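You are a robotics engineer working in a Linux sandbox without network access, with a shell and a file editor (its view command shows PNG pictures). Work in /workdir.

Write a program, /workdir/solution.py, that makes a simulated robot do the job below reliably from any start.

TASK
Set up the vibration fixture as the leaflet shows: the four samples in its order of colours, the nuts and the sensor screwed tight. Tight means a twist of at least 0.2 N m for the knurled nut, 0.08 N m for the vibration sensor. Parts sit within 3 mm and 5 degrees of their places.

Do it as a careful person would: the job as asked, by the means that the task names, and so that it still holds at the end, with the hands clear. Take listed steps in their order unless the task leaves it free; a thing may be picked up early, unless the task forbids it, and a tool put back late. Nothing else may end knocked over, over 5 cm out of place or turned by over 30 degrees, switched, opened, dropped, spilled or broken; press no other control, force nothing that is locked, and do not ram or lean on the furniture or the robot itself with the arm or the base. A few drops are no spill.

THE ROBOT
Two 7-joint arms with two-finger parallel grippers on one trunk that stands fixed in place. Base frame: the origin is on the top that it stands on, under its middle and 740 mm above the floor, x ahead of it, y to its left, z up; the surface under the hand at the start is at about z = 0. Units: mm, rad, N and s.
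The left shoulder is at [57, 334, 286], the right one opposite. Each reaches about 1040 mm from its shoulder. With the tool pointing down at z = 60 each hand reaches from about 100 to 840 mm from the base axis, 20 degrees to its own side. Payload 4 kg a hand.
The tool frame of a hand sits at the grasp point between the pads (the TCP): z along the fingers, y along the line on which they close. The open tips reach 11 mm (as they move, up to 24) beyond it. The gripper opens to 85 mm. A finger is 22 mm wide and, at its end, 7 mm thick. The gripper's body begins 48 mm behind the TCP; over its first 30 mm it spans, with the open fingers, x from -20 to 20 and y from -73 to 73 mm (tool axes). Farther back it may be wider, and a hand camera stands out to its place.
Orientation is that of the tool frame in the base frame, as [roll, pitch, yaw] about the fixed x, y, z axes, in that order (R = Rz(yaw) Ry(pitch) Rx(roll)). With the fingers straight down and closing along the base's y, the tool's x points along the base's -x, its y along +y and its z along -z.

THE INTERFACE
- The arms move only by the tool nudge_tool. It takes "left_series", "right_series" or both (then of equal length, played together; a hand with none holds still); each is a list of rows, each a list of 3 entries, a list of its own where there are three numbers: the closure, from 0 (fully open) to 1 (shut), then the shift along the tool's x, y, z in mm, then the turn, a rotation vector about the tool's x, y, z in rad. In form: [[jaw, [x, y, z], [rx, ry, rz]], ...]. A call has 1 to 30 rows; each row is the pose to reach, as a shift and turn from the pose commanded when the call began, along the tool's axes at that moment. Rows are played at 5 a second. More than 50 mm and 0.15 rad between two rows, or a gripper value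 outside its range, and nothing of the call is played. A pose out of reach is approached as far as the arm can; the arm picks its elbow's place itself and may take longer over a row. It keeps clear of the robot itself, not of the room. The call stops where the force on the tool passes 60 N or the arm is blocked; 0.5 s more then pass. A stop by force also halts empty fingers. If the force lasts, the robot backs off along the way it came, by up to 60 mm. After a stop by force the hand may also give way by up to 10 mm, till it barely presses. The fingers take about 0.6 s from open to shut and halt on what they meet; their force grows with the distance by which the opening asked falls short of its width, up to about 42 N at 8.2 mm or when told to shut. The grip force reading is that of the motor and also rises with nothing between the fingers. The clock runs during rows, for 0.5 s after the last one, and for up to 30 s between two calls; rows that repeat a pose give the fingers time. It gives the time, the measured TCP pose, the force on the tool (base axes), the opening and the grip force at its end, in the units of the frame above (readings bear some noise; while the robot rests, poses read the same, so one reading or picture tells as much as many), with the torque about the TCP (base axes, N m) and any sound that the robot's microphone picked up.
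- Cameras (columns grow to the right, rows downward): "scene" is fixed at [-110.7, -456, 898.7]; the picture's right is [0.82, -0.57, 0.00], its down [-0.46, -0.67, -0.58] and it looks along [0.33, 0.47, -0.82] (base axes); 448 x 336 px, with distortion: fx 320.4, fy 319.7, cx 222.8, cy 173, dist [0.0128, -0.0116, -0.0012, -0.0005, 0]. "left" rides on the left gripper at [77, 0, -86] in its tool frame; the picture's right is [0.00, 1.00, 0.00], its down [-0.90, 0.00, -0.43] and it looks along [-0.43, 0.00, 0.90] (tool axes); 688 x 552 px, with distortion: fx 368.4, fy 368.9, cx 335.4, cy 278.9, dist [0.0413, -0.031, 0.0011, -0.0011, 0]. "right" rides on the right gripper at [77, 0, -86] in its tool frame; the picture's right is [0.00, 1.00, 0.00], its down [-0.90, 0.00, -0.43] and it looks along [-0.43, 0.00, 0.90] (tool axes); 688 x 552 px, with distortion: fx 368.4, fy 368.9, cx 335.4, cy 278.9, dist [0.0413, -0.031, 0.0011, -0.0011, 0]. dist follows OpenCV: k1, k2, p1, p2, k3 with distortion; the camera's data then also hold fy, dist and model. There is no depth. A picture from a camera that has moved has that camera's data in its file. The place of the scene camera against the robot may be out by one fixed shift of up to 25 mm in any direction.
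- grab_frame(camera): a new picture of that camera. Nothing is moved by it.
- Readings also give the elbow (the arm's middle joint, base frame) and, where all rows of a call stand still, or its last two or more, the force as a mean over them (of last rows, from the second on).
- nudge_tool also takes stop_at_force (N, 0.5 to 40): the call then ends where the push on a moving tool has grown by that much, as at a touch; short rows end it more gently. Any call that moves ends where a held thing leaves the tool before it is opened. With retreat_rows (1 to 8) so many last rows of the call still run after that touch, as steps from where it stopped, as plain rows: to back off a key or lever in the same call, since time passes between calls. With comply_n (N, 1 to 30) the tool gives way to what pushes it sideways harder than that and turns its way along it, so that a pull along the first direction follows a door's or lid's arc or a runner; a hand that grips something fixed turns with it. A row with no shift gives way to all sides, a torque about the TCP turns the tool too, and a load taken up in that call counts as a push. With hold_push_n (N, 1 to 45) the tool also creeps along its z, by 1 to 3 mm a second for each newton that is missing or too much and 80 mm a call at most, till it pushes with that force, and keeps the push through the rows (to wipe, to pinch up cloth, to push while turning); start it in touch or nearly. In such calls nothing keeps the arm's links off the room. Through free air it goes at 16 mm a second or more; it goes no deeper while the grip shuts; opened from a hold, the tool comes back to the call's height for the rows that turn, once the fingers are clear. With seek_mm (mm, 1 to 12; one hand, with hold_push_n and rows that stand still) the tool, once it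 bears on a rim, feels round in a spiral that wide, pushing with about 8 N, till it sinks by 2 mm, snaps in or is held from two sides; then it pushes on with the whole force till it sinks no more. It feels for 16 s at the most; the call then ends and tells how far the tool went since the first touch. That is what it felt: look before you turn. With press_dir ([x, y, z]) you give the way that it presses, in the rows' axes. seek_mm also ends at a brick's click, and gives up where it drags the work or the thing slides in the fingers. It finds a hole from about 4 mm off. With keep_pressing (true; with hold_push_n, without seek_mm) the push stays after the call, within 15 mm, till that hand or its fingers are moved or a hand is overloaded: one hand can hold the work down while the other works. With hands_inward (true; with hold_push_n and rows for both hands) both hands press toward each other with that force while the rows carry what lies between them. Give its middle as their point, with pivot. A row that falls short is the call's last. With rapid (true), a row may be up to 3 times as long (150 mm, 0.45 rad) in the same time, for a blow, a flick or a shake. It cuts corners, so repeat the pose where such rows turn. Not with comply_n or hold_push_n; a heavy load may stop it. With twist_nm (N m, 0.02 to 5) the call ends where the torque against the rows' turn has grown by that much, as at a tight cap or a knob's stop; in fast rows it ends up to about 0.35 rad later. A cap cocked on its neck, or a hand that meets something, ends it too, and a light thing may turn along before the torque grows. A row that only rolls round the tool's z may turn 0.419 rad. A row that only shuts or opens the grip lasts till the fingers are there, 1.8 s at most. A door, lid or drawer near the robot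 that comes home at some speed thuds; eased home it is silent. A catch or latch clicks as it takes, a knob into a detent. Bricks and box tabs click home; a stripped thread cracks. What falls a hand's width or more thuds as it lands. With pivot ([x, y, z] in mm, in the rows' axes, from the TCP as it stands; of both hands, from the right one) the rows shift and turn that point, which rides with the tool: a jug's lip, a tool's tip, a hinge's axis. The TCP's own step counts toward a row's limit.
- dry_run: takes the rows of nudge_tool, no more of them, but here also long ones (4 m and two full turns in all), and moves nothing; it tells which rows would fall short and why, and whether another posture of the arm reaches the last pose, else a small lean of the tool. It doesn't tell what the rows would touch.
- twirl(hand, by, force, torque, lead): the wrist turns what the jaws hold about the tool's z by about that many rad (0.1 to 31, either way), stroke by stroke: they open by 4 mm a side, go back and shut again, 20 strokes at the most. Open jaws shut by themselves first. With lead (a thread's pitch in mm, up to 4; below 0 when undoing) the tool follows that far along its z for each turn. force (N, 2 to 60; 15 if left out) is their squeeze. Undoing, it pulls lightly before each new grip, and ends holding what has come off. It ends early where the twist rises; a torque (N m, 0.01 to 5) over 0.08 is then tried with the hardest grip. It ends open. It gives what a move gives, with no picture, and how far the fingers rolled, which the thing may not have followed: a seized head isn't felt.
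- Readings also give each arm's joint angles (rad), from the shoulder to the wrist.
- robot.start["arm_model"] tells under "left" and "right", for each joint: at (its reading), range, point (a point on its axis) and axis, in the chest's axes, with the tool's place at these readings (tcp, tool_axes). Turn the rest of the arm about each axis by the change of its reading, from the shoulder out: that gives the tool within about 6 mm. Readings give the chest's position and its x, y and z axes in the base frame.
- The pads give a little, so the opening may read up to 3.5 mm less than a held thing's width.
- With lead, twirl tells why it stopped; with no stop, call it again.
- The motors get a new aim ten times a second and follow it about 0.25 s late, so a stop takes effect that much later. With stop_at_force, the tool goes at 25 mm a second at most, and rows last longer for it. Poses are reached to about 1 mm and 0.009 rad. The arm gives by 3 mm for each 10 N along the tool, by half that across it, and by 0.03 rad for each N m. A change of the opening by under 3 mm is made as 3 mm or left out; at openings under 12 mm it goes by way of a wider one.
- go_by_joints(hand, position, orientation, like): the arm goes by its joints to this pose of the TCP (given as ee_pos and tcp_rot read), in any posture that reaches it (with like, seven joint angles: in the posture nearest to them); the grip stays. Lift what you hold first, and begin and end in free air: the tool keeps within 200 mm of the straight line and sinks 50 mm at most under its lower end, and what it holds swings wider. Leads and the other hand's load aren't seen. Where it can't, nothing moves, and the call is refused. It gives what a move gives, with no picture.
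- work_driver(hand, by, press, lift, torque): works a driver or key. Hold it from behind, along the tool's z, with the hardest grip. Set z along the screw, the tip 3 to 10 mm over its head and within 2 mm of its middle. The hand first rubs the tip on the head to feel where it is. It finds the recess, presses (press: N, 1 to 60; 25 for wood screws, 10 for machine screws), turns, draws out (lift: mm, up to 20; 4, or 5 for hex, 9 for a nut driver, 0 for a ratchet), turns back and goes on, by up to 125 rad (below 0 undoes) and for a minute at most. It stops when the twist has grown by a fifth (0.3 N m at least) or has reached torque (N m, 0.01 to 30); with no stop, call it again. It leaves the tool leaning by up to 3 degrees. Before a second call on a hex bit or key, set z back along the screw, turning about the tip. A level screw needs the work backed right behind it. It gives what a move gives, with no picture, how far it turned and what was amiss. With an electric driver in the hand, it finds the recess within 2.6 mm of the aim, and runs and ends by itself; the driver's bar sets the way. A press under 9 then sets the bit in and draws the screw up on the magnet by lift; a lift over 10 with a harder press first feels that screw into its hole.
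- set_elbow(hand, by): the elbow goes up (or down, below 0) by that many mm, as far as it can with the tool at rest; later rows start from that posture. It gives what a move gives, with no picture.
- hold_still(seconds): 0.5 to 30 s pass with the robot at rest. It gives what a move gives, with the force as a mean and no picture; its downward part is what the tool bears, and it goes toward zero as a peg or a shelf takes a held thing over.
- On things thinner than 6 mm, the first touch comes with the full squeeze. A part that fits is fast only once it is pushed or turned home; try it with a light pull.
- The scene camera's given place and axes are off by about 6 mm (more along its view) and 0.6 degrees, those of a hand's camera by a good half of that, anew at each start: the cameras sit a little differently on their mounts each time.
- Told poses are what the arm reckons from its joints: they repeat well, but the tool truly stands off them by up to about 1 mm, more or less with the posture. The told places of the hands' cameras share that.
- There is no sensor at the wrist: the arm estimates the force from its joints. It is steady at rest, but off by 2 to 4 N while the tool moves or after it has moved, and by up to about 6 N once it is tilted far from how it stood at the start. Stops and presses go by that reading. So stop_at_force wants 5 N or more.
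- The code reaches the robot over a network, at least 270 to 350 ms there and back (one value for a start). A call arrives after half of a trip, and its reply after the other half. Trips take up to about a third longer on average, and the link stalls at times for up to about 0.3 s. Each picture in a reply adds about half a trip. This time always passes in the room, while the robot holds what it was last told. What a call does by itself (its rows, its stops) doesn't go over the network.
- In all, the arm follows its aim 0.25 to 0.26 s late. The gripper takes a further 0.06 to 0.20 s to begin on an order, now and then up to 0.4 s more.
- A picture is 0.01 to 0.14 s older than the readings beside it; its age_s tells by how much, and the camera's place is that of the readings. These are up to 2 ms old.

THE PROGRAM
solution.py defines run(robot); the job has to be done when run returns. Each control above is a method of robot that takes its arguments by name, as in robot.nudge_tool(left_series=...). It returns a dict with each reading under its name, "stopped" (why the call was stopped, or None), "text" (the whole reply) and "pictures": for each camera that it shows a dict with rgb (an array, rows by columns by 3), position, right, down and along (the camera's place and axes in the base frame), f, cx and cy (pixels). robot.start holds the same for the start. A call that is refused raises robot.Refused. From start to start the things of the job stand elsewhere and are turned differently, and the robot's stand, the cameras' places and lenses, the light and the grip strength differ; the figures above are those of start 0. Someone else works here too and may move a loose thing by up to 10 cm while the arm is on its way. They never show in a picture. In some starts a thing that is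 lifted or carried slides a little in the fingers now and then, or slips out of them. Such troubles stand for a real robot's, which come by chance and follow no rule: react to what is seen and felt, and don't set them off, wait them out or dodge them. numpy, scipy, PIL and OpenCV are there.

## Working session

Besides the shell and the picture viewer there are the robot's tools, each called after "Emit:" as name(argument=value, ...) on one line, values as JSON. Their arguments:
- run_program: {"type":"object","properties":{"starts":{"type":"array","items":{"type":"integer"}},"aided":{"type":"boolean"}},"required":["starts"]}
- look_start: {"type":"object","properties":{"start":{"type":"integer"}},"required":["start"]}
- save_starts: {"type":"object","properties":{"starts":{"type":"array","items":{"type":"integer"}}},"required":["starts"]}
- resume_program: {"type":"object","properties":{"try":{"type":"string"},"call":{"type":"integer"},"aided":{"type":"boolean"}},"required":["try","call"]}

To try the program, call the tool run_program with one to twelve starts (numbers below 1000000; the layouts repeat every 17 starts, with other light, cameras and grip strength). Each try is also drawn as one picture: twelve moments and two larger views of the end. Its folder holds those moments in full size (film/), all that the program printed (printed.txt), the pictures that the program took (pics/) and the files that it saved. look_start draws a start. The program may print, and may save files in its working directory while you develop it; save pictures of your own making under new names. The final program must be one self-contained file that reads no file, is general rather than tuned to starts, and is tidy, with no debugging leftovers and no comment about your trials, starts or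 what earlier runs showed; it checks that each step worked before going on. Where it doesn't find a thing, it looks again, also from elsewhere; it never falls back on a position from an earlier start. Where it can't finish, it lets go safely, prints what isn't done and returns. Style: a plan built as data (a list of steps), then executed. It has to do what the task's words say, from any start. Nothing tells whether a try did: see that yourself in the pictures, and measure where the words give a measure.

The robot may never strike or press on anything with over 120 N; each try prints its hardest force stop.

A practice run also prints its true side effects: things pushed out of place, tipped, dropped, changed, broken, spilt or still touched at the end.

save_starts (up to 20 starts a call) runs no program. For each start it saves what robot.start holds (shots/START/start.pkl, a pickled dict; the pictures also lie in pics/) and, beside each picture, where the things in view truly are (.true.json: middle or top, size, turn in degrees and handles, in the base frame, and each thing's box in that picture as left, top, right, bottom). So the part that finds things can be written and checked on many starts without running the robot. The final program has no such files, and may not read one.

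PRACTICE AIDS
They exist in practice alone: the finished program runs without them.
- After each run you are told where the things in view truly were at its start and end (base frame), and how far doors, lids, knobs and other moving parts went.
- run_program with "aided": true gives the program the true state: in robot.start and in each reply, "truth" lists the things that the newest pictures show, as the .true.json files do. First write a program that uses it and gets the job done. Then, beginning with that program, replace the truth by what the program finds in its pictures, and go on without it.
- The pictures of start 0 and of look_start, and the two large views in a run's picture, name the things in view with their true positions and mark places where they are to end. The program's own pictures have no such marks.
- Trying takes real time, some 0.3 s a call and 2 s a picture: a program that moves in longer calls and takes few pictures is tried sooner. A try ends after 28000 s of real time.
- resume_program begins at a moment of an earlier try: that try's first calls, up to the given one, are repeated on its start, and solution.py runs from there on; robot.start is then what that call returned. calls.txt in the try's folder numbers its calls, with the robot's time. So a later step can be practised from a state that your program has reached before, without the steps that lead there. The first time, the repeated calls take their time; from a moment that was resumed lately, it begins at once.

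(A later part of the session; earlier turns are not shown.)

Emit:
run_program(starts=[205,206,207,208,209,210])

```text
start 205: the program ran to its end; ended at 2352 s after 1084 calls; force stops 0; side effects: none; picture: runs/034_start205/film.png
truly, at the start (base frame, mm): vee saddle middle [274.0, 233.0, 10.0], turned -15.0 degrees; clamp bar middle [288.0, 352.0, 6.0], turned -2.0 degrees; vee saddle middle [241.0, 301.0, 10.0], turned -1.0 degrees; clamp bar middle [324.0, 446.0, 6.0], turned 5.0 degrees; red mated pair middle [377.0, -396.0, 13.0], turned 85.0 degrees; blue mated pair middle [425.0, -198.0, 13.0], turned 176.0 degrees; white mated pair middle [310.0, -322.0, 13.0], turned -86.0 degrees; green mated pair middle [315.0, -162.0, 13.0], turned -31.0 degrees; sensor block middle [29.0, -188.0, 14.0], turned 172.0 degrees; lot tag middle [447.0, -319.0, 31.0], turned -82.0 degrees; knurled nut middle [141.0, -349.0, 8.0], turned -98.0 degrees; knurled nut middle [433.0, -48.0, 8.0], turned -55.0 degrees; knurled nut middle [146.0, -110.0, 8.0], turned -84.0 degrees; vibration sensor middle [100.0, 4.0, 9.0], turned -113.0 degrees; leaflet middle [588.0, 158.0, 133.0], turned -90.0 degrees; tag holder middle [447.0, -319.0, 12.0], turned -82.0 degrees
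truly, at the end (base frame, mm): vee saddle middle [332.0, 51.0, 28.0], turned -90.0 degrees; clamp bar middle [268.0, 51.0, 55.0], turned -90.0 degrees; vee saddle middle [268.0, 51.0, 28.0], turned -90.0 degrees; clamp bar middle [332.0, 51.0, 55.0], turned -90.0 degrees; red mated pair middle [300.0, 114.0, 40.0], turned 90.0 degrees; blue mated pair middle [300.0, 72.0, 40.0], turned -90.0 degrees; white mated pair middle [301.0, 30.0, 40.0], turned -90.0 degrees; green mated pair middle [301.0, -12.0, 40.0], turned -90.0 degrees; sensor block middle [214.0, 95.0, 32.0], turned -90.0 degrees; lot tag middle [209.0, 1.0, 41.0], turned -90.0 degrees; knurled nut middle [332.0, -46.0, 69.0], turned -125.0 degrees; knurled nut middle [268.0, -46.0, 69.0], turned -147.0 degrees; knurled nut middle [268.0, 146.0, 69.0], turned -142.0 degrees; knurled nut middle [332.0, 146.0, 69.0], turned -102.0 degrees; vibration sensor middle [214.0, 95.0, 55.0], turned 61.0 degrees
Mishap: the white sample was not between the fingers as it should be
Mishap: the left hand finds no way to [ 156. -339.   91.]
The fixture is set up.

start 206: the program ran to its end; ended at 2192 s after 1003 calls; force stops 0; side effects: none; picture: runs/034_start206/film.png
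truly, at the start (base frame, mm): vee saddle middle [345.0, -166.0, 10.0], turned -92.0 degrees; clamp bar middle [169.0, 84.0, 6.0], turned 2.0 degrees; vee saddle middle [310.0, -11.0, 10.0], turned -5.0 degrees; clamp bar middle [79.0, 195.0, 6.0], turned -38.0 degrees; red mated pair middle [181.0, -498.0, 13.0], turned -113.0 degrees; blue mated pair middle [356.0, -337.0, 13.0], turned -99.0 degrees; white mated pair middle [215.0, -633.0, 13.0], turned 35.0 degrees; green mated pair middle [440.0, -580.0, 13.0], turned 158.0 degrees; sensor block middle [343.0, -573.0, 14.0], turned -108.0 degrees; lot tag middle [355.0, -479.0, 31.0], turned -106.0 degrees; knurled nut middle [103.0, -95.0, 8.0], turned 147.0 degrees; knurled nut middle [114.0, -405.0, 8.0], turned 136.0 degrees; knurled nut middle [91.0, -199.0, 8.0], turned 92.0 degrees; knurled nut middle [114.0, -580.0, 8.0], turned -1.0 degrees; vibration sensor middle [6.0, -489.0, 9.0], turned 136.0 degrees; leaflet middle [537.0, -54.0, 133.0], turned -88.0 degrees
truly, at the end (base frame, mm): vee saddle middle [218.0, -199.0, 28.0], turned -90.0 degrees; clamp bar middle [218.0, -199.0, 55.0], turned -90.0 degrees; vee saddle middle [282.0, -199.0, 28.0], turned 90.0 degrees; clamp bar middle [282.0, -199.0, 55.0], turned 90.0 degrees; red mated pair middle [249.0, -136.0, 40.0], turned -90.0 degrees; blue mated pair middle [250.0, -178.0, 40.0], turned -90.0 degrees; white mated pair middle [250.0, -220.0, 40.0], turned 90.0 degrees; green mated pair middle [249.0, -262.0, 40.0], turned -90.0 degrees; sensor block middle [164.0, -155.0, 32.0], turned 90.0 degrees; lot tag middle [161.0, -249.0, 41.0], turned -90.0 degrees; knurled nut middle [282.0, -104.0, 69.0], turned -166.0 degrees; knurled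 nut middle [218.0, -296.0, 69.0], turned -153.0 degrees; knurled nut middle [218.0, -104.0, 69.0], turned 12.0 degrees; knurled nut middle [282.0, -296.0, 69.0], turned 33.0 degrees; vibration sensor middle [164.0, -155.0, 55.0], turned -1.0 degrees
The fixture is set up.

start 207: the program ran to its end; ended at 2085 s after 989 calls; force stops 0; side effects: none; picture: runs/034_start207/film.png
truly, at the start (base frame, mm): vee saddle middle [197.0, 234.0, 10.0], turned 11.0 degrees; clamp bar middle [241.0, 361.0, 6.0], turned -8.0 degrees; vee saddle middle [394.0, 171.0, 10.0], turned -80.0 degrees; clamp bar middle [409.0, 475.0, 6.0], turned 153.0 degrees; red mated pair middle [189.0, -363.0, 13.0], turned 72.0 degrees; blue mated pair middle [147.0, 44.0, 13.0], turned 46.0 degrees; white mated pair middle [24.0, -171.0, 13.0], turned 62.0 degrees; green mated pair middle [174.0, -176.0, 13.0], turned 170.0 degrees; sensor block middle [436.0, -205.0, 14.0], turned 31.0 degrees; lot tag middle [379.0, -353.0, 31.0], turned -82.0 degrees; knurled nut middle [424.0, -65.0, 8.0], turned 10.0 degrees; knurled nut middle [326.0, -151.0, 8.0], turned 20.0 degrees; knurled nut middle [366.0, -211.0, 8.0], turned -106.0 degrees; knurled nut middle [332.0, -282.0, 8.0], turned 18.0 degrees; vibration sensor middle [321.0, -85.0, 9.0], turned 30.0 degrees; leaflet middle [577.0, 117.0, 133.0], turned -90.0 degrees
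truly, at the end (base frame, mm): vee saddle middle [332.0, 51.0, 28.0], turned -90.0 degrees; clamp bar middle [268.0, 50.0, 55.0], turned -90.0 degrees; vee saddle middle [268.0, 51.0, 28.0], turned -90.0 degrees; clamp bar middle [332.0, 51.0, 55.0], turned 90.0 degrees; red mated pair middle [301.0, 114.0, 40.0], turned -90.0 degrees; blue mated pair middle [301.0, 72.0, 40.0], turned 90.0 degrees; white mated pair middle [301.0, 30.0, 40.0], turned 90.0 degrees; green mated pair middle [300.0, -12.0, 40.0], turned -90.0 degrees; sensor block middle [214.0, 95.0, 32.0], turned 90.0 degrees; lot tag middle [210.0, 0.0, 41.0], turned -90.0 degrees; knurled nut middle [332.0, 146.0, 69.0], turned -43.0 degrees; knurled nut middle [268.0, 146.0, 69.0], turned -49.0 degrees; knurled nut middle [268.0, -46.0, 69.0], turned -175.0 degrees; knurled nut middle [332.0, -46.0, 69.0], turned -38.0 degrees; vibration sensor middle [214.0, 95.0, 55.0], turned 48.0 degrees
Mishap: the sensor was not between the fingers as it should be
The fixture is set up.

start 208: the program ran to its end; ended at 4623 s after 1945 calls; force stops 0; side effects: none; picture: runs/034_start208/film.png
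truly, at the start (base frame, mm): vee saddle middle [417.0, 59.0, 10.0], turned 79.0 degrees; clamp bar middle [250.0, 352.0, 6.0], turned 7.0 degrees; vee saddle middle [297.0, 284.0, 10.0], turned 0.0 degrees; clamp bar middle [209.0, 484.0, 6.0], turned -43.0 degrees; red mated pair middle [552.0, -300.0, 13.0], turned -30.0 degrees; blue mated pair middle [23.0, -165.0, 13.0], turned 162.0 degrees; white mated pair middle [449.0, -182.0, 13.0], turned 11.0 degrees; green mated pair middle [258.0, -208.0, 13.0], turned 90.0 degrees; sensor block middle [194.0, -291.0, 14.0], turned -64.0 degrees; lot tag middle [367.0, -281.0, 31.0], turned -61.0 degrees; knurled nut middle [253.0, -290.0, 8.0], turned -53.0 degrees; knurled nut middle [330.0, -374.0, 8.0], turned -165.0 degrees; knurled nut middle [154.0, -11.0, 8.0], turned -4.0 degrees; vibration sensor middle [322.0, -93.0, 9.0], turned 75.0 degrees; leaflet middle [578.0, 182.0, 133.0], turned -88.0 degrees; tag holder middle [367.0, -281.0, 12.0], turned -61.0 degrees
truly, at the end (base frame, mm): vee saddle middle [302.0, 54.0, 28.0], turned 92.0 degrees; clamp bar middle [250.0, 352.0, 6.0], turned 7.0 degrees; vee saddle middle [333.0, 50.0, 28.0], turned 90.0 degrees; clamp bar middle [209.0, 484.0, 6.0], turned -43.0 degrees; red mated pair middle [552.0, -300.0, 13.0], turned -30.0 degrees; blue mated pair middle [23.0, -165.0, 13.0], turned 162.0 degrees; white mated pair middle [449.0, -182.0, 13.0], turned 11.0 degrees; green mated pair middle [258.0, -208.0, 13.0], turned 90.0 degrees; sensor block middle [194.0, -291.0, 14.0], turned -64.0 degrees; knurled nut middle [253.0, -290.0, 8.0], turned -53.0 degrees; knurled nut middle [330.0, -374.0, 8.0], turned -165.0 degrees; knurled nut middle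 [154.0, -11.0, 8.0], turned -4.0 degrees
Mishap: the right arm stopped in row 7 (right hand): the held thing left the tool; the commanded pose is now the measured one
Mishap: no hand can get at the saddle
Mishap: no hand can get at the saddle
Mishap: no hand can get at the saddle
Mishap: no hand can get at the saddle
Mishap: no hand can get at the saddle
Mishap: no hand can get at the saddle
Mishap: no hand can get at the saddle
Mishap: no hand can get at the saddle
Mishap: no hand can get at the saddle
Mishap: no hand can get at the saddle
Mishap: no hand can get at the saddle
Mishap: no hand can get at the saddle
Mishap: no hand can get at the saddle
Given up, as 14 tries have failed. Not done: put_in saddle, put_in red sample, put_in blue sample, put_in white sample, put_in green sample, put_in bar, put_in bar, true_up red sample, true_up blue sample, true_up white sample, true_up green sample, screw_on nut, screw_on nut, screw_on nut, screw_on nut, snug nut, snug nut, snug nut, snug nut, tighten nut, tighten nut, tighten nut, tighten nut, put_in block, screw_on sensor, tighten sensor, put_in tag.

start 209: the program ran to its end; ended at 3317 s after 1307 calls; force stops 0; side effects: none; picture: runs/034_start209/film.png
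truly, at the start (base frame, mm): vee saddle middle [189.0, 212.0, 10.0], turned 178.0 degrees; clamp bar middle [320.0, 346.0, 6.0], turned -1.0 degrees; vee saddle middle [271.0, 285.0, 10.0], turned -1.0 degrees; clamp bar middle [228.0, 445.0, 6.0], turned -165.0 degrees; red mated pair middle [277.0, -201.0, 13.0], turned -16.0 degrees; blue mated pair middle [33.0, -177.0, 13.0], turned -40.0 degrees; white mated pair middle [482.0, -281.0, 13.0], turned -176.0 degrees; green mated pair middle [382.0, -395.0, 13.0], turned -72.0 degrees; sensor block middle [405.0, 137.0, 14.0], turned 154.0 degrees; lot tag middle [390.0, -300.0, 31.0], turned -80.0 degrees; knurled nut middle [406.0, -91.0, 8.0], turned 107.0 degrees; knurled nut middle [77.0, -25.0, 8.0], turned -82.0 degrees; knurled nut middle [116.0, 36.0, 8.0], turned 28.0 degrees; knurled nut middle [253.0, -315.0, 8.0], turned 115.0 degrees; leaflet middle [559.0, 65.0, 133.0], turned -89.0 degrees; tag holder middle [390.0, -300.0, 12.0], turned -80.0 degrees
truly, at the end (base frame, mm): vee saddle middle [333.0, 51.0, 28.0], turned 90.0 degrees; clamp bar middle [331.0, 51.0, 56.0], turned 90.0 degrees; vee saddle middle [268.0, 51.0, 28.0], turned -90.0 degrees; clamp bar middle [268.0, 49.0, 56.0], turned 90.0 degrees; red mated pair middle [300.0, 114.0, 41.0], turned 90.0 degrees; blue mated pair middle [300.0, 72.0, 41.0], turned 90.0 degrees; white mated pair middle [300.0, 30.0, 41.0], turned 90.0 degrees; green mated pair middle [300.0, -12.0, 41.0], turned -90.0 degrees; sensor block middle [405.0, 137.0, 14.0], turned 154.0 degrees; lot tag middle [390.0, -300.0, 31.0], turned -80.0 degrees; knurled nut middle [332.0, 146.0, 69.0], turned -155.0 degrees; knurled nut middle [87.0, -71.0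, 8.0], turned 96.0 degrees; knurled nut middle [268.0, 146.0, 69.0], turned -103.0 degrees
Mishap: the saddle was not between the fingers as it should be
Mishap: the right arm stopped in row 6 (right hand): the held thing left the tool; the commanded pose is now the measured one
Mishap: the left arm stopped in row 6 (left hand): the held thing left the tool; the commanded pose is now the measured one
Mishap: no hand can get at the nut
Mishap: no hand can get at the nut
Mishap: no hand can get at the nut
Mishap: no hand can get at the nut
Mishap: no hand can get at the nut
Mishap: no hand can get at the nut
Mishap: no hand can get at the nut
Mishap: no hand can get at the nut
Mishap: no hand can get at the nut
Mishap: no hand can get at the nut
Mishap: no hand can get at the nut
Mishap: no hand can get at the nut
Mishap: no hand can get at the nut
Given up, as 14 tries have failed. Not done: screw_on nut, snug nut, snug nut, snug nut, snug nut, tighten nut, tighten nut, tighten nut, tighten nut, put_in block, screw_on sensor, tighten sensor, put_in tag.

start 210: the program ran to its end; ended at 2211 s after 1009 calls; force stops 0; side effects: none; picture: runs/034_start210/film.png
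truly, at the start (base frame, mm): vee saddle middle [671.0, 289.0, 10.0], turned -32.0 degrees; clamp bar middle [488.0, 300.0, 6.0], turned -25.0 degrees; vee saddle middle [396.0, 267.0, 10.0], turned -51.0 degrees; clamp bar middle [708.0, 405.0, 6.0], turned -57.0 degrees; red mated pair middle [-71.0, -182.0, 13.0], turned 32.0 degrees; blue mated pair middle [151.0, 235.0, 13.0], turned -131.0 degrees; white mated pair middle [109.0, -65.0, 13.0], turned 172.0 degrees; green mated pair middle [-53.0, 120.0, 13.0], turned 116.0 degrees; sensor block middle [353.0, 6.0, 14.0], turned 28.0 degrees; lot tag middle [123.0, -222.0, 31.0], turned -154.0 degrees; knurled nut middle [106.0, 104.0, 8.0], turned 130.0 degrees; knurled nut middle [20.0, 239.0, 8.0], turned -173.0 degrees; knurled nut middle [280.0, -159.0, 8.0], turned 133.0 degrees; knurled nut middle [238.0, -361.0, 8.0], turned -151.0 degrees; vibration sensor middle [48.0, -137.0, 9.0], turned -30.0 degrees; leaflet middle [527.0, -46.0, 133.0], turned -128.0 degrees
truly, at the end (base frame, mm): vee saddle middle [341.0, 84.0, 28.0], turned -135.0 degrees; clamp bar middle [295.0, 129.0, 55.0], turned -135.0 degrees; vee saddle middle [296.0, 129.0, 28.0], turned -135.0 degrees; clamp bar middle [341.0, 84.0, 55.0], turned -135.0 degrees; red mated pair middle [363.0, 151.0, 40.0], turned -135.0 degrees; blue mated pair middle [334.0, 121.0, 40.0], turned -135.0 degrees; white mated pair middle [303.0, 92.0, 40.0], turned -135.0 degrees; green mated pair middle [275.0, 62.0, 40.0], turned 45.0 degrees; sensor block middle [289.0, 199.0, 32.0], turned 46.0 degrees; lot tag middle [219.0, 135.0, 41.0], turned 45.0 degrees; knurled nut middle [363.0, 197.0, 69.0], turned -2.0 degrees; knurled nut middle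 [228.0, 61.0, 69.0], turned 3.0 degrees; knurled nut middle [409.0, 151.0, 69.0], turned 158.0 degrees; knurled nut middle [273.0, 16.0, 69.0], turned -113.0 degrees; vibration sensor middle [289.0, 199.0, 55.0], turned 14.0 degrees
The fixture is set up.
```

View /workdir/runs/034_start208/film.png

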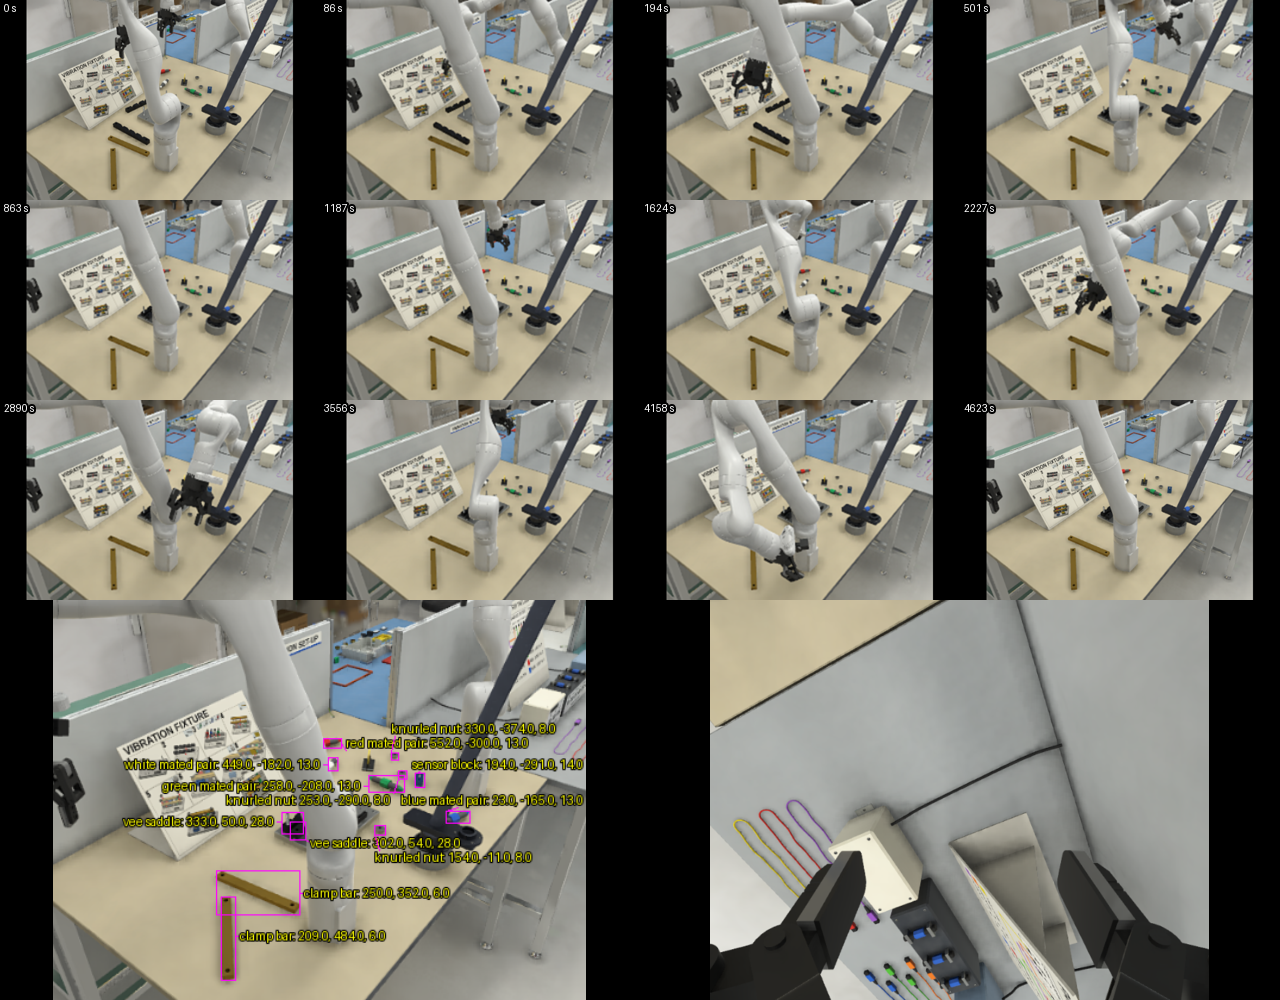

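View /workdir/runs/034_start209/film.png

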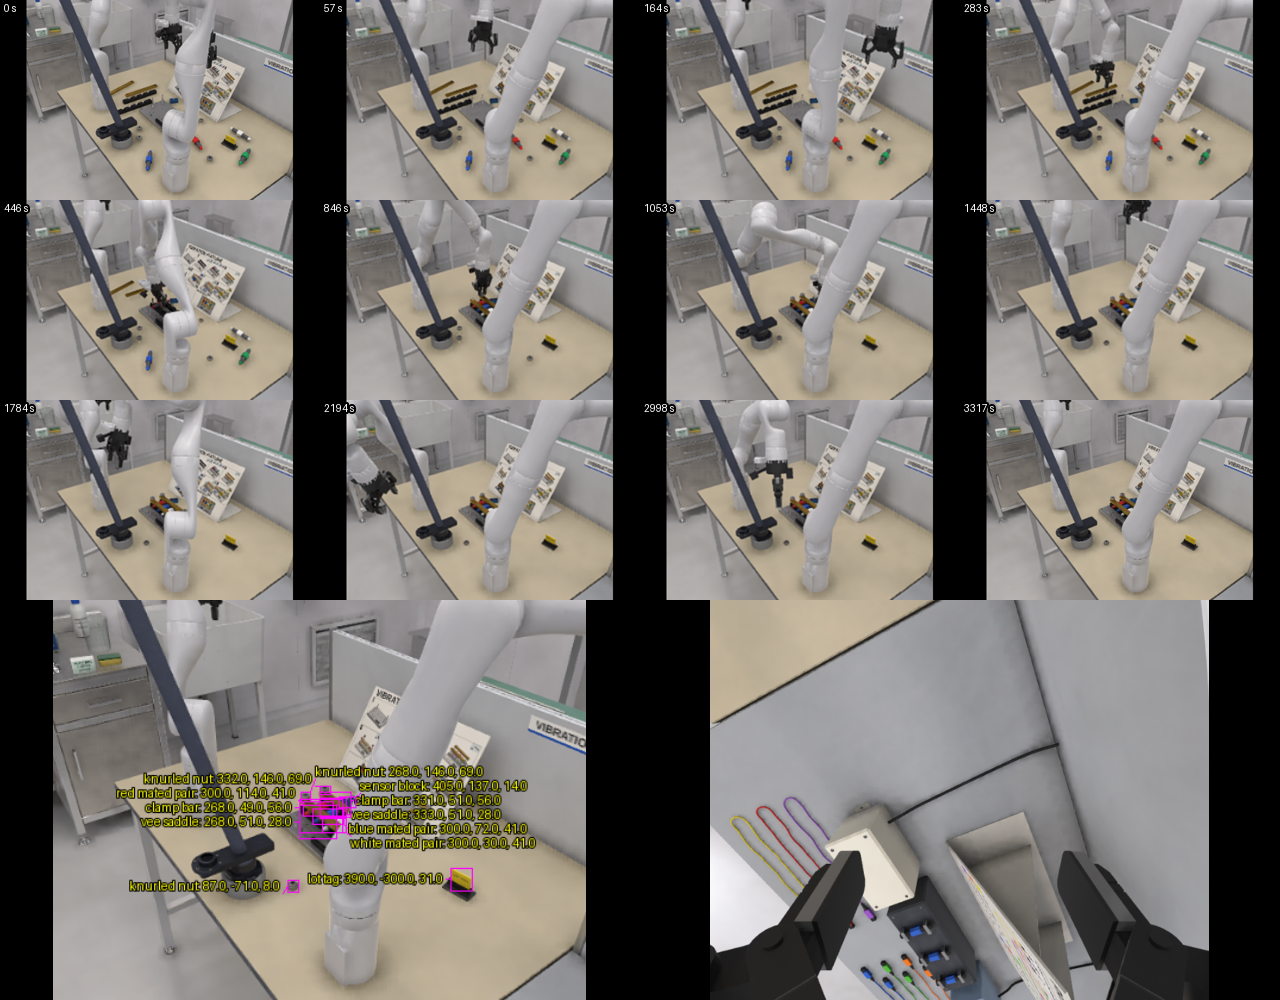

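```bash
cd /workdir; cat dev/src/h_handling.py; ls runs/034_start209 runs/034_start209/pics | head -20; ls runs/034_start209/pics | wc -l
```

```text
# ---------------------------------------------------------------------------------------------
# Choosing grips
# ---------------------------------------------------------------------------------------------

Reach = namedtuple("Reach", "cost like opening")
Reach.__doc__ = "How an arm gets at a part in some grip: the turn of the part that it counts on, and how wide it opens."
Move = namedtuple("Move", "cost arm grip stop", defaults=(np.inf, None, None, None))
Move.__doc__ = "A way to take a part, with the pose to put it down in if it can't go to its seat at once."
REGRIP_COST = 6.0


def way_out(tool):
    """From a part on the table: straight up, then back along the fingers."""
    return [tool, shift(z=20) @ tool, shift(z=20) @ tool @ shift(z=-45)]


def reaches(arm, part, pose, grips, way, things, margins):
    """The best Reach for each of the grips in which the arm can follow its way from the part at this pose."""
    things, found = things + arm.robot_around(), {}
    open_centres, open_radii = hand_balls(FULL_OPENING)
    for grip in grips:
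        tools = pose @ part.likes @ inv(grip.hold)
        hands = [hand_balls(grip.width + margin) for margin in margins]
        usable = (tools[:, 2, 2] < -0.38) & ((apply(tools, hands[-1][0])[..., 2] - hands[-1][1]).min(1) > 1)
        if not usable.any():
            continue
        likes, tools = part.likes[usable], tools[usable]
        ways = np.stack(way(tools), 1)
        cost = grip.cost + 0.15 * arm.roll_to(tools) + arm.strain(ways.reshape(-1, 4, 4)).reshape(len(tools), -1).max(1)
        for tool in arm.failed:
            near = inv(tool) @ tools
            cost += (norm(origin(near), axis=1) < 35) * (2 + 3 * (norm(turn_of(near), axis=1) < 0.3))
        dense = np.concatenate((ways, (ways[:, 1:] + ways[:, :-1]) / 2), 1)
        when_open = clearance(apply(ways[:, -1], open_centres), open_radii, things, 12.0) - 3
        for extra, (margin, (centres, radii)) in enumerate(zip(margins, hands)):
            balls = apply(dense, centres)
            room = np.minimum(clearance(balls, radii, things, 9.0).min(1), when_open)
            clear = (room > 1.5) & ((balls[..., 2] - radii).min((1, 2)) > 1)
            total = np.where(clear, cost + extra + 3 * (1 - room / 9) ** 2, np.inf)
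            if total.min() < (found[grip].cost if grip in found else np.inf):
                found[grip] = Reach(total.min(), likes[total.argmin()], grip.width + margin)
    return found


def on_table(arm, part, pose, grips):
    least = 8 if all(grip.poise is None for grip in grips) else 4
    return reaches(arm, part, pose, grips, way_out, arm.cell.obstacles(but=[part]), (15, least))


def at_seat(arm, part, seat):
    """The grips that fit a part are made to pass close by the samples, so these are left out of account."""
    samples = [other for other in arm.cell.parts if other.fitted and "sample" in other.name]
    return reaches(arm, part, arm.cell.plate @ seat.pose, [grip for grip in part.grips if grip.fits], seat.way,
                   arm.cell.obstacles(but=[part, *samples]), (5,))


def cheapest(starts, ends):
    """The best Move between two places, from the arms' reaches at each."""
    moves = [Move(starts[arm][grip].cost + ends[arm][grip].cost + 0.7 * (arm is not arm.cell.working), arm, grip)
             for arm in starts for grip in starts[arm] if grip in ends[arm]]
    return min(moves, key=lambda move: move.cost, default=Move())


def free_poses(cell, part, rests):
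    """For one open place on the table after another, the ways in which the part could lie there."""
    points, things = cell.table_points(), cell.obstacles(but=[part]) + MAST + column("left") + column("right")
    room = clearance(points[:, None], 0.0, things, 200.0)
    cost = norm(points - origin(cell.plate), axis=1) - 4 * room.clip(max=110) + 2 * (190 - points[:, 0]).clip(0)
    cost[(room < 40) | ~cell.on_table(points, part.shape.radius + 60)] = np.inf
    while np.isfinite(cost.min()):
        spot = points[cost.argmin()]
        poses = [shift(*spot[:2]) @ about(z=yaw) @ rest for rest in rests
                 for yaw in part.turns(rest)[::1 + len(part.turns(rest)) // 7]]
        yield [pose for pose in poses if clearance(apply(pose, part.shape.skin), 0.0, things) > 15]
        cost[norm(points - spot, axis=1) < 90] = np.inf


def by_stops(cell, part, starts, ends):
    """The first Move of the best way to the seat on which the part is put down and taken anew, up to three times."""
    grips = {arm: {*sorted(found, key=lambda grip: found[grip].cost)[:4], *ends[arm],
                   *(grip for grip in part.grips if grip.cost < 1 or part.handled and grip.cost < 2)}
             for arm, found in starts.items()}
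    rests = [rest for rest in part.rests if origin(rest)[2] < 30]
    poses, stops, best = [], [], Move()
    for count, more in enumerate(itertools.islice(free_poses(cell, part, rests), 12), 1):
        poses += more
        stops += [{arm: on_table(arm, part, pose, grips[arm]) for arm in starts} for pose in more]
        onward = np.array([cheapest(stop, ends).cost for stop in stops])
        hops = np.array([[cheapest(stop, other).cost for other in stops] for stop in stops]) + REGRIP_COST
        for _ in range(2 * bool(stops)):
            onward = np.minimum(onward, (hops + onward).min(1))
        for pose, stop, rest_of_way in zip(poses, stops, onward):
            move = cheapest(starts, stop)
            if move.cost + REGRIP_COST + rest_of_way < best.cost:
                best = move._replace(cost=move.cost + REGRIP_COST + rest_of_way, stop=pose)
        if count >= 2 and best.cost < 5 * count:
            break
    return best


def tipping_move(cell, part):
    """The Move that turns a beam back if it lies on its side or upside down."""
    starts = {arm: on_table(arm, part, part.pose, part.tipping) for arm in cell.arms.values()}
    moves = [Move()]
    for grip in {grip for found in starts.values() for grip in found}:
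        for poses in itertools.islice(free_poses(cell, part, [grip.poise]), 6):
            moves += [cheapest(starts, {arm: on_table(arm, part, pose, [grip]) for arm in starts})._replace(stop=pose)
                      for pose in poses]
    return min(moves, key=lambda move: move.cost)


def next_move(cell, seat):
    """The part to take for this seat, and how. One that has fallen onto the fixture comes first."""
    parts = cell.at_hand(seat.kind)
    groups = [[part for part in parts if cell.over_plate(part.pose) == fallen] for fallen in (True, False)]
    for group, awkward in itertools.product(groups, (False, True)):
        options = []
        for part in group:
            move = Move() if awkward else tipping_move(cell, part)
            if move.arm:
                return part, move
            grips = pinches(part) if awkward else part.grips
            starts = {arm: on_table(arm, part, part.pose, grips) for arm in cell.arms.values()}
            ends = {arm: at_seat(arm, part, seat) for arm in starts}
            if any(starts.values()) and any(ends.values()):
                options.append((cheapest(starts, ends), part, starts, ends))
        for move, part, starts, ends in sorted(options, key=lambda option: option[0].cost):
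            if move.cost > REGRIP_COST + 5:
                move = min(move, by_stops(cell, part, starts, ends), key=lambda move: move.cost)
            if move.arm:
                return part, move
    for part in parts:
        part.pose = None
    raise NoWay(f"no hand can get at the {seat.kind}")


# ---------------------------------------------------------------------------------------------
# Taking parts and putting them down
# ---------------------------------------------------------------------------------------------

TOUCH = 7.0


def holds(arm, grip):
    return -4.5 < arm.opening - grip.width < 2.5


def look_at_load(arm):
    """Finds how the held part sits in the fingers now, and gives the view. One picture tells the distance poorly,
    so the part is taken either to have kept its height or to have slid straight down."""
    if not holds(arm, arm.grip):
        raise Trouble(f"the {arm.load.name} does not sit in the fingers")
    view = arm.look()
    axes, known = about(z=station(view.tool)[3])[:3, :3], view.tool @ arm.hold
    fitted = partial(fit_edges, [view], arm.load.shape, axes=axes)
    pose, support = fitted(known, (1.0, 0.5, 0.1, 0.004, 0.02, 0.008))
    merit = support - 0.04 * norm(origin(pose) - origin(known))
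    slips = [(0, 0), *itertools.product((4, 9), (0, -0.1, 0.1))][:None if merit < 0.63 else 1]
    slid, slid_support = max((fitted(moved_to(frame(turn=pitch * axes[:, 1]) @ known, origin(known) - (0, 0, drop)),
                                     (0.2, 0.5, 2.5, 0.004, 0.04, 0.008)) for drop, pitch in slips),
                             key=lambda one: one[1])
    if origin(slid)[2] < origin(known)[2] - 1.5 and slid_support > merit - 0.03:
        pose, support = fitted(slid, (1.0, 0.5, 0.1, 0.004, 0.02, 0.008))
    if support < 0.4:
        raise Trouble(f"the {arm.load.name} can't be made out in the fingers")
    arm.hold = inv(view.tool) @ pose
    return view


def approach(arm, part, grip):
    """Brings the hand over the part and makes sure of its pose. Gives the grip's pose and the opening for it."""
    cell = arm.cell
    for _ in range(3):
        reach = on_table(arm, part, part.pose, [grip]).get(grip)
        if reach is None:
            raise Trouble(f"the {part.name} can't be taken as planned")
        low, above, hover = way_out(part.pose @ reach.like @ inv(grip.hold))
        arm.travel(hover, above, low)
        view, known = arm.look(), cell.lost()
        cell.review(view, part)
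        if cell.lost() != known:
            cell.search_nearby([view])
        if part.pose is None:
            break
        tool = min(part.pose @ part.likes @ inv(grip.hold), key=lambda tool: gap(tool, low)[1])
        if gap(tool, low)[0] > 15:
            break
        if gap(tool, low)[1] < 0.3 and gap(arm.tool, hover)[0] < 5:
            return tool, reach.opening
    raise Trouble(f"the {part.name} is no longer where it was")


def take(arm, part, grip):
    tool, opening = approach(arm, part, grip)
    low, above, hover = way_out(tool)
    arm.set_opening(opening)
    deeper = shift(z=-1.0 if origin(part.pose)[2] < THIN else 0.0)
    blocked = arm.line(hover, above, deeper @ low, step=5.0, stop_at_force=TOUCH + 3)
    view = arm.look()
    pose, support = fit_edges([view], part.seen_as, part.pose, (1.5, 1.5, 0.2, 0, 0, 0.015))
    offset = origin(inv(view.tool) @ (pose if support > 0.45 else part.pose)) - origin(grip.hold)
    behind_mast = hidden(view.eye, origin(part.pose)[None], MAST, 3.0).all()
    if not blocked and (support > 0.45 or behind_mast) and norm(offset) < 5:
        arm.set_opening(0)
    if arm.closure < 1 or not holds(arm, grip):
        arm.set_opening(opening)
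        arm.failed.append(low)
        part.lose()
        raise Trouble(f"the {part.name} was not between the fingers as it should be")
    if part.seen_as is not part.shape:
        arm.cell.holder, part.seen_as = part.pose, part.shape
    arm.load, arm.grip, arm.hold = part, grip, shift(*offset * (1, 0, 1)) @ grip.hold
    part.pose, part.handled = None, True
    arm.line(above, hover, step=12.0)
    look_at_load(arm)


def let_go(arm, opening):
    part, arm.load = arm.load, None
    part.pose = arm.tool @ arm.hold
    arm.set_opening(opening)


def back_off(arm):
    """Takes the hand away from whatever it is at, and opens it."""
    if origin(arm.tool)[2] < 125:
        if arm.opening > FULL_OPENING * (1 - arm.closure) + 1.5:
            arm.set_opening(arm.opening + 6)
        _, above, hover = way_out(arm.aim)
        with suppress(NoWay):
            if arm.line(above, step=5.0, stop_at_force=15):
                raise Trouble(f"the {arm.side} hand is caught")
            arm.line(hover, step=12.0)
    if arm.closure:
        arm.set_opening(FULL_OPENING)


def put_down(arm, pose):
    part, grip = arm.load, arm.grip
    reach = on_table(arm, part, pose, [grip]).get(grip)
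    if reach is None:
        raise NoWay(f"the {part.name} can't be put down as planned")
    arm.travel(*way_out(pose @ reach.like @ inv(arm.hold))[::-1])
    with suppress(Trouble):
        look_at_load(arm)
    low, above, hover = way_out(pose @ reach.like @ inv(arm.hold))
    arm.line(hover, above, shift(z=-2) @ low, step=5.0, stop_at_force=TOUCH)
    let_go(arm, reach.opening)
    part.pose = pose
    if grip.poise is not None:
        arm.line(arm.aim @ shift(z=-25), step=3.0)
        part.lose()
    back_off(arm)


def put_aside(arm):
    """Puts the held part down on the first open place where that can be done, if there is one."""
    part = arm.load
    for rests in (part.rests[:1], part.rests[1:]):
        for poses in itertools.islice(free_poses(arm.cell, part, [rest for rest in rests if origin(rest)[2] < 30]), 8):
            found = [(reach.cost, pose) for pose in poses for reach in on_table(arm, part, pose, [arm.grip]).values()]
            if found:
                with suppress(NoWay):
                    return put_down(arm, min(found, key=lambda one: one[0])[1])


def fetch(cell, seat):
    """Gets a part for the seat into a hand, in a grip in which it can be fitted. Gives the arm."""
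    for arm in cell.arms.values():
        if arm.load is not None:
            if not arm.grip.fits:
                raise NoWay(f"there is no place to put the {arm.load.name} down")
            return arm
    for _ in range(4):
        if any(part.last_seen is not None for part in cell.lost()):
            cell.search_nearby()
        part, move = next_move(cell, seat)
        take(move.arm, part, move.grip)
        if move.stop is None:
            return move.arm
        put_down(move.arm, move.stop)
    raise Trouble(f"the {seat.kind} does not come into a good grip")


def recover(cell):
    """After a mishap: takes the hands clear, and empties them if that can be done."""
    for arm in cell.arms.values():
        if arm.load is not None:
            arm.set_opening(0)
            if arm.opening < 1.5:
                arm.load.last_seen, arm.load = origin(arm.tool @ arm.hold), None
            else:
                arm.rise(130)
                put_aside(arm)
        if arm is cell.working and arm.load is None:
            back_off(arm)


runs/034_start209:
calls.txt
film
film.png
pics
printed.txt
solution.py

runs/034_start209/pics:
000_left.json
000_left.png
000_right.json
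000_right.png
000_scene.json
000_scene.png
008_right.json
008_right.png
012_right.json
012_right.png
016_right.json
556
```

```bash
cd /workdir; cat dev/mont.py; grep -n "left the tool" runs/034_start208/calls.txt runs/034_start209/calls.txt | cut -c1-250; head -5 runs/034_start208/calls.txt | cut -c1-300; cat dev/src/f_parts.py
```

```text
import sys
from PIL import Image, ImageDraw
def mont(files,out,cols=3,rot=True,scale=1.0):
    ims=[Image.open(f).convert('RGB') for f in files]
    w=int(688*scale);h=int(552*scale)
    W=Image.new('RGB',(w*cols,h*((len(ims)+cols-1)//cols)))
    for i,(f,im) in enumerate(zip(files,ims)):
        if rot and 'scene' not in f: im=im.rotate(180)
        im=im.resize((w,h),Image.LANCZOS)
        ImageDraw.Draw(im).text((4,4),f.split('/')[-1],fill=(255,0,255))
        W.paste(im,((i%cols)*w,(i//cols)*h))
    W.save(out)
if __name__=='__main__':
    import argparse
    a=argparse.ArgumentParser();a.add_argument('files',nargs='+');a.add_argument('-o',default='dev/m.png');a.add_argument('-c',type=int,default=3);a.add_argument('-s',type=float,default=1.0);a.add_argument('-n',action='store_true')
    a=a.parse_args();mont(a.files,a.o,a.c,not a.n,a.s)
1 1.7 s nudge_tool
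2 3.5 s nudge_tool
3 3.9 s dry_run
4 9.2 s nudge_tool
5 9.6 s dry_run
# ---------------------------------------------------------------------------------------------
# The parts
# ---------------------------------------------------------------------------------------------

@dataclass(eq=False)
class Grip:
    hold: np.ndarray            # the part's pose in the tool frame
    width: float
    cost: float
    fits: bool                  # the other grips serve only to turn the part or bring it to a better place
    poise: np.ndarray = None    # a pose on an edge in which to let the part go, so that it falls over


@dataclass(eq=False)
class Part:
    name: str
    shape: Shape
    look: str                   # the material that gives it away
    rests: list                 # the ways in which it can lie on the table, the usual one first
    likes: np.ndarray           # the turns that leave it the same
    grips: list
    seen_as: Shape = None       # its shape together with what it stands in
    mark: Shape = None          # the little that tells its top from its bottom
    slack: float = 6.0          # how far it may slide in the fingers and still be fitted
    tipping: list = ()          # the grips for when it lies the wrong way up
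    pose: np.ndarray = None     # None while it is lost or in a hand
    last_seen: np.ndarray = None
    doubtful: bool = False
    handled: bool = False       # if so, it may have come to lie in any way
    fitted: bool = False

    def __post_init__(self):
        self.seen_as = self.seen_as or self.shape

    def boxes(self):
        return placed(self.pose, self.seen_as.boxes)

    def lose(self):
        self.pose, self.last_seen, self.fitted = None, origin(self.pose), False

    def likely_rests(self):
        return self.rests if self.handled else self.rests[:1]

    def turns(self, rest):
        """Turns about the vertical, close enough to find the part, till it looks the same again."""
        upright = sum((rest @ like @ inv(rest))[2, 2] > 0.99 for like in self.likes)
        radius = norm(self.shape.corners @ rest[:2, :3].T, axis=1).max()
        return np.arange(0, 2 * PI / upright, min(10 / radius, 0.5))


def lying(shape, *turns):
    return [shift(z=-apply(turn, shape.corners)[:, 2].min()) @ turn for turn in turns]


def both(first, second):
    return (first[:, None] @ second).reshape(-1, 4, 4)


def from_above(width, floor, pitches, at=0.0, turn=np.eye(4), cost=0.0, fits=False, roll=0.0):
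    """Grips across y on the part, turned so, with the finger tips at x = `at` and down to z = `floor`."""
    tips = [about(x=roll) @ shift(at + 5 * np.sin(pitch), 0, floor + 11 * abs(np.sin(pitch))) @ pointing_down(0, pitch)
            for pitch in pitches]
    return [Grip(shift(z=tip_reach(width)) @ inv(tip) @ turn, width, cost + pitch ** 2 + 3 * abs(roll), fits)
            for tip, pitch in zip(tips, pitches)]


ASIDE = about(z=PI / 2)
SLANTS = (-0.8, -0.55, -0.3, 0.3, 0.55, 0.8)
THIN = 3.0      # a part whose middle lies lower than this is caught only by the corners of tips that skim the table


def pinches(part):
    """Grips that serve to fetch a part out of an awkward place: all in which the pads meet it opposite each other."""
    grips, height = [], origin(part.pose)[2]
    pose = about(z=-heading(part.pose)) @ moved_to(part.pose, (0, 0, height))
    pitches = (-0.5, 0, 0.5) if height > THIN else (-0.7, -0.4, 0.4, 0.7)
    for turn, at in itertools.product(round_about(24), (-12, -6, 0, 6, 12)):
        points = apply(turn @ pose, part.shape.edges[:, :3])
        along, across = points[np.abs(points[:, 0] - at) < 10.5, :2].T
        if len(across) and 0.8 * np.ptp(points[:, 1]) < np.ptp(across) < 60:
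            width, middle = np.ptp(across), (across.min() + across.max()) / 2
            first, second = along[across < across.min() + 0.7], along[across > across.max() - 0.7]
            overlap = min(first.max(), second.max()) - max(first.min(), second.min())
            if overlap > -0.25 * width:
                grips += from_above(width, max(1.1, height - 6), pitches, at, shift(y=-middle) @ turn @ pose,
                                    3 - min(overlap, 9) / 3 + abs(at) / 6)
    return grips


def beam_grips(floor):
    """With the hand leaning a little, its camera sees the hole at the near end."""
    return (from_above(22, floor, [-0.25], fits=True) + from_above(22, floor, [-0.45], cost=1, fits=True)
            + from_above(22, floor, (-0.7, 0, 0.3, 0.6))
            + [grip for at in (-42, 42) for grip in from_above(22, floor, (-0.4, 0, 0.4), at, cost=2)])


def tipping_grips(shape, roll):
    """Shallow grips on a beam that lies rolled over by this angle, in which to tip it back by a quarter turn."""
    _, width, height = np.ptp(apply(about(x=roll), shape.corners), axis=0)
    poise, = lying(shape, about(x=roll - 0.94))
    return [replace(grip, poise=poise) for side, at in itertools.product(round_about(2), (0, -42, 42))
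            for grip in from_above(width, height / 2 - 7.5, [0], at, side @ about(x=roll), abs(at) / 21)]


def saddle():
    rests = lying(SADDLE, about(), about(x=PI / 2), about(x=PI))
    return Part("saddle", SADDLE, "black", rests, round_about(2), beam_grips(-7),
                tipping=tipping_grips(SADDLE, PI / 2) + tipping_grips(SADDLE, PI))


def bar():
    rests = lying(BAR, about(), about(x=PI / 2))
    return Part("bar", BAR, "gold", rests, both(round_about(2), round_about(2, (1, 0, 0))), beam_grips(-4),
                tipping=tipping_grips(BAR, PI / 2))


def sample(colour):
    """If it lies close along the plate, it is taken by an end, or lengthwise by the top of its collar."""
    shape = sample_shape(colour)
    grips = from_above(27, -6.5, (-0.25, 0, 0.25), fits=True) + from_above(27, -10, (-0.8, -0.5, 0.5, 0.8))
    grips += from_above(26, 9.8, [0], turn=ASIDE, cost=5)
    for end, roll in itertools.product((1, -1), (0, -0.4, 0.4)):
        grips += from_above(18, -6, (-0.3 * end, 0, 0.4 * end), 32 * end, cost=2, roll=roll)
        grips += from_above(18, -8, (-0.6 * end, -0.9 * end), 42 * end, cost=2, roll=roll)
    return Part(f"{colour} sample", shape, colour, lying(shape, about()),
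                both(round_about(2), round_about(8, (1, 0, 0))), grips)


def nut():
    upside_down = about(x=PI)
    grips = from_above(25.8, -4, [0], fits=True) + from_above(25.8, -5, [0], turn=upside_down, cost=1)
    for end in (1, -1):
        grips += from_above(25.8, -5.5, (0.3 * end, 0.55 * end, 0.8 * end), 3 * end)
        grips += from_above(25.8, -5.8, [0.8 * end], 4 * end, upside_down, cost=1)
    rests = lying(NUT, about(), about(y=0.82), LENGTHWISE, upside_down)
    return Part("nut", NUT, "steel", rests, round_about(24), grips, mark=NUT_BOSS)


def block():
    steep = (*SLANTS, -1.0, -1.15)
    grips = (from_above(24, -4, (-0.25, 0), fits=True) + from_above(46, -5, (-0.25, 0), turn=ASIDE, cost=1, fits=True)
             + from_above(24, -7.5, steep) + from_above(46, -7.5, steep, turn=ASIDE))
    rests = lying(BLOCK, about(), about(x=PI / 2), LENGTHWISE, about(x=PI - 0.63), about(x=PI))
    return Part("block", BLOCK, "blue", rests, round_about(2), grips, mark=BLOCK_STUD)


def sensor():
    """It is stood up in a slanted grip from the connector's end, and screwed on in a grip along its axis."""
    grips = from_above(18, -3, [0], fits=True)
    for camera_side in round_about(2):
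        for lean in (0.6, PI / 4, PI / 2 - 0.6):
            height = 11 * np.sin(lean) - 7.7
            tips = shift(-height / np.tan(lean), 0, height) @ pointing_down(0, -lean) @ camera_side
            grips.append(Grip(shift(z=tip_reach(18)) @ inv(tips) @ LENGTHWISE, 18, 0.0, False))
        turn = camera_side @ shift(-8.5) @ LENGTHWISE
        grips += from_above(18, -6, (-0.3, 0, 0.3), turn=turn)
        grips += from_above(32.5, -7, (0, *SLANTS), turn=camera_side @ ASIDE @ shift(-3.25) @ LENGTHWISE, cost=2)
        grips += from_above(22, -7, SLANTS, turn=camera_side @ shift(3) @ LENGTHWISE, cost=3)
    return Part("sensor", SENSOR, "steel", lying(SENSOR, LENGTHWISE, about()), round_about(6), grips)


def tag():
    """If it has fallen flat, it is stood up in a slanted grip on its side edges."""
    flat = about(x=PI / 2)
    grips = from_above(3, 2, (-0.25, 0), fits=True) + from_above(3, -2, (-0.8, -0.5, 0.3, 0.6), cost=1, fits=True)
    grips += from_above(50, -1.4, (-0.8, -1.0), 14, ASIDE @ flat, cost=1, fits=True)
    rests = [shift(z=30.5), *lying(TAG, flat)]
    return Part("tag", TAG, "yellow", rests, round_about(2), grips, TAG_IN_HOLDER, LETTERING, 12.0)


def all_parts():
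    """In the order in which they are told apart: the plainest to see first."""
    return [*map(sample, ("red", "green", "blue")), bar(), bar(), saddle(), saddle(), sample("white"), block(), tag(),
            nut(), nut(), nut(), nut(), sensor()]
```

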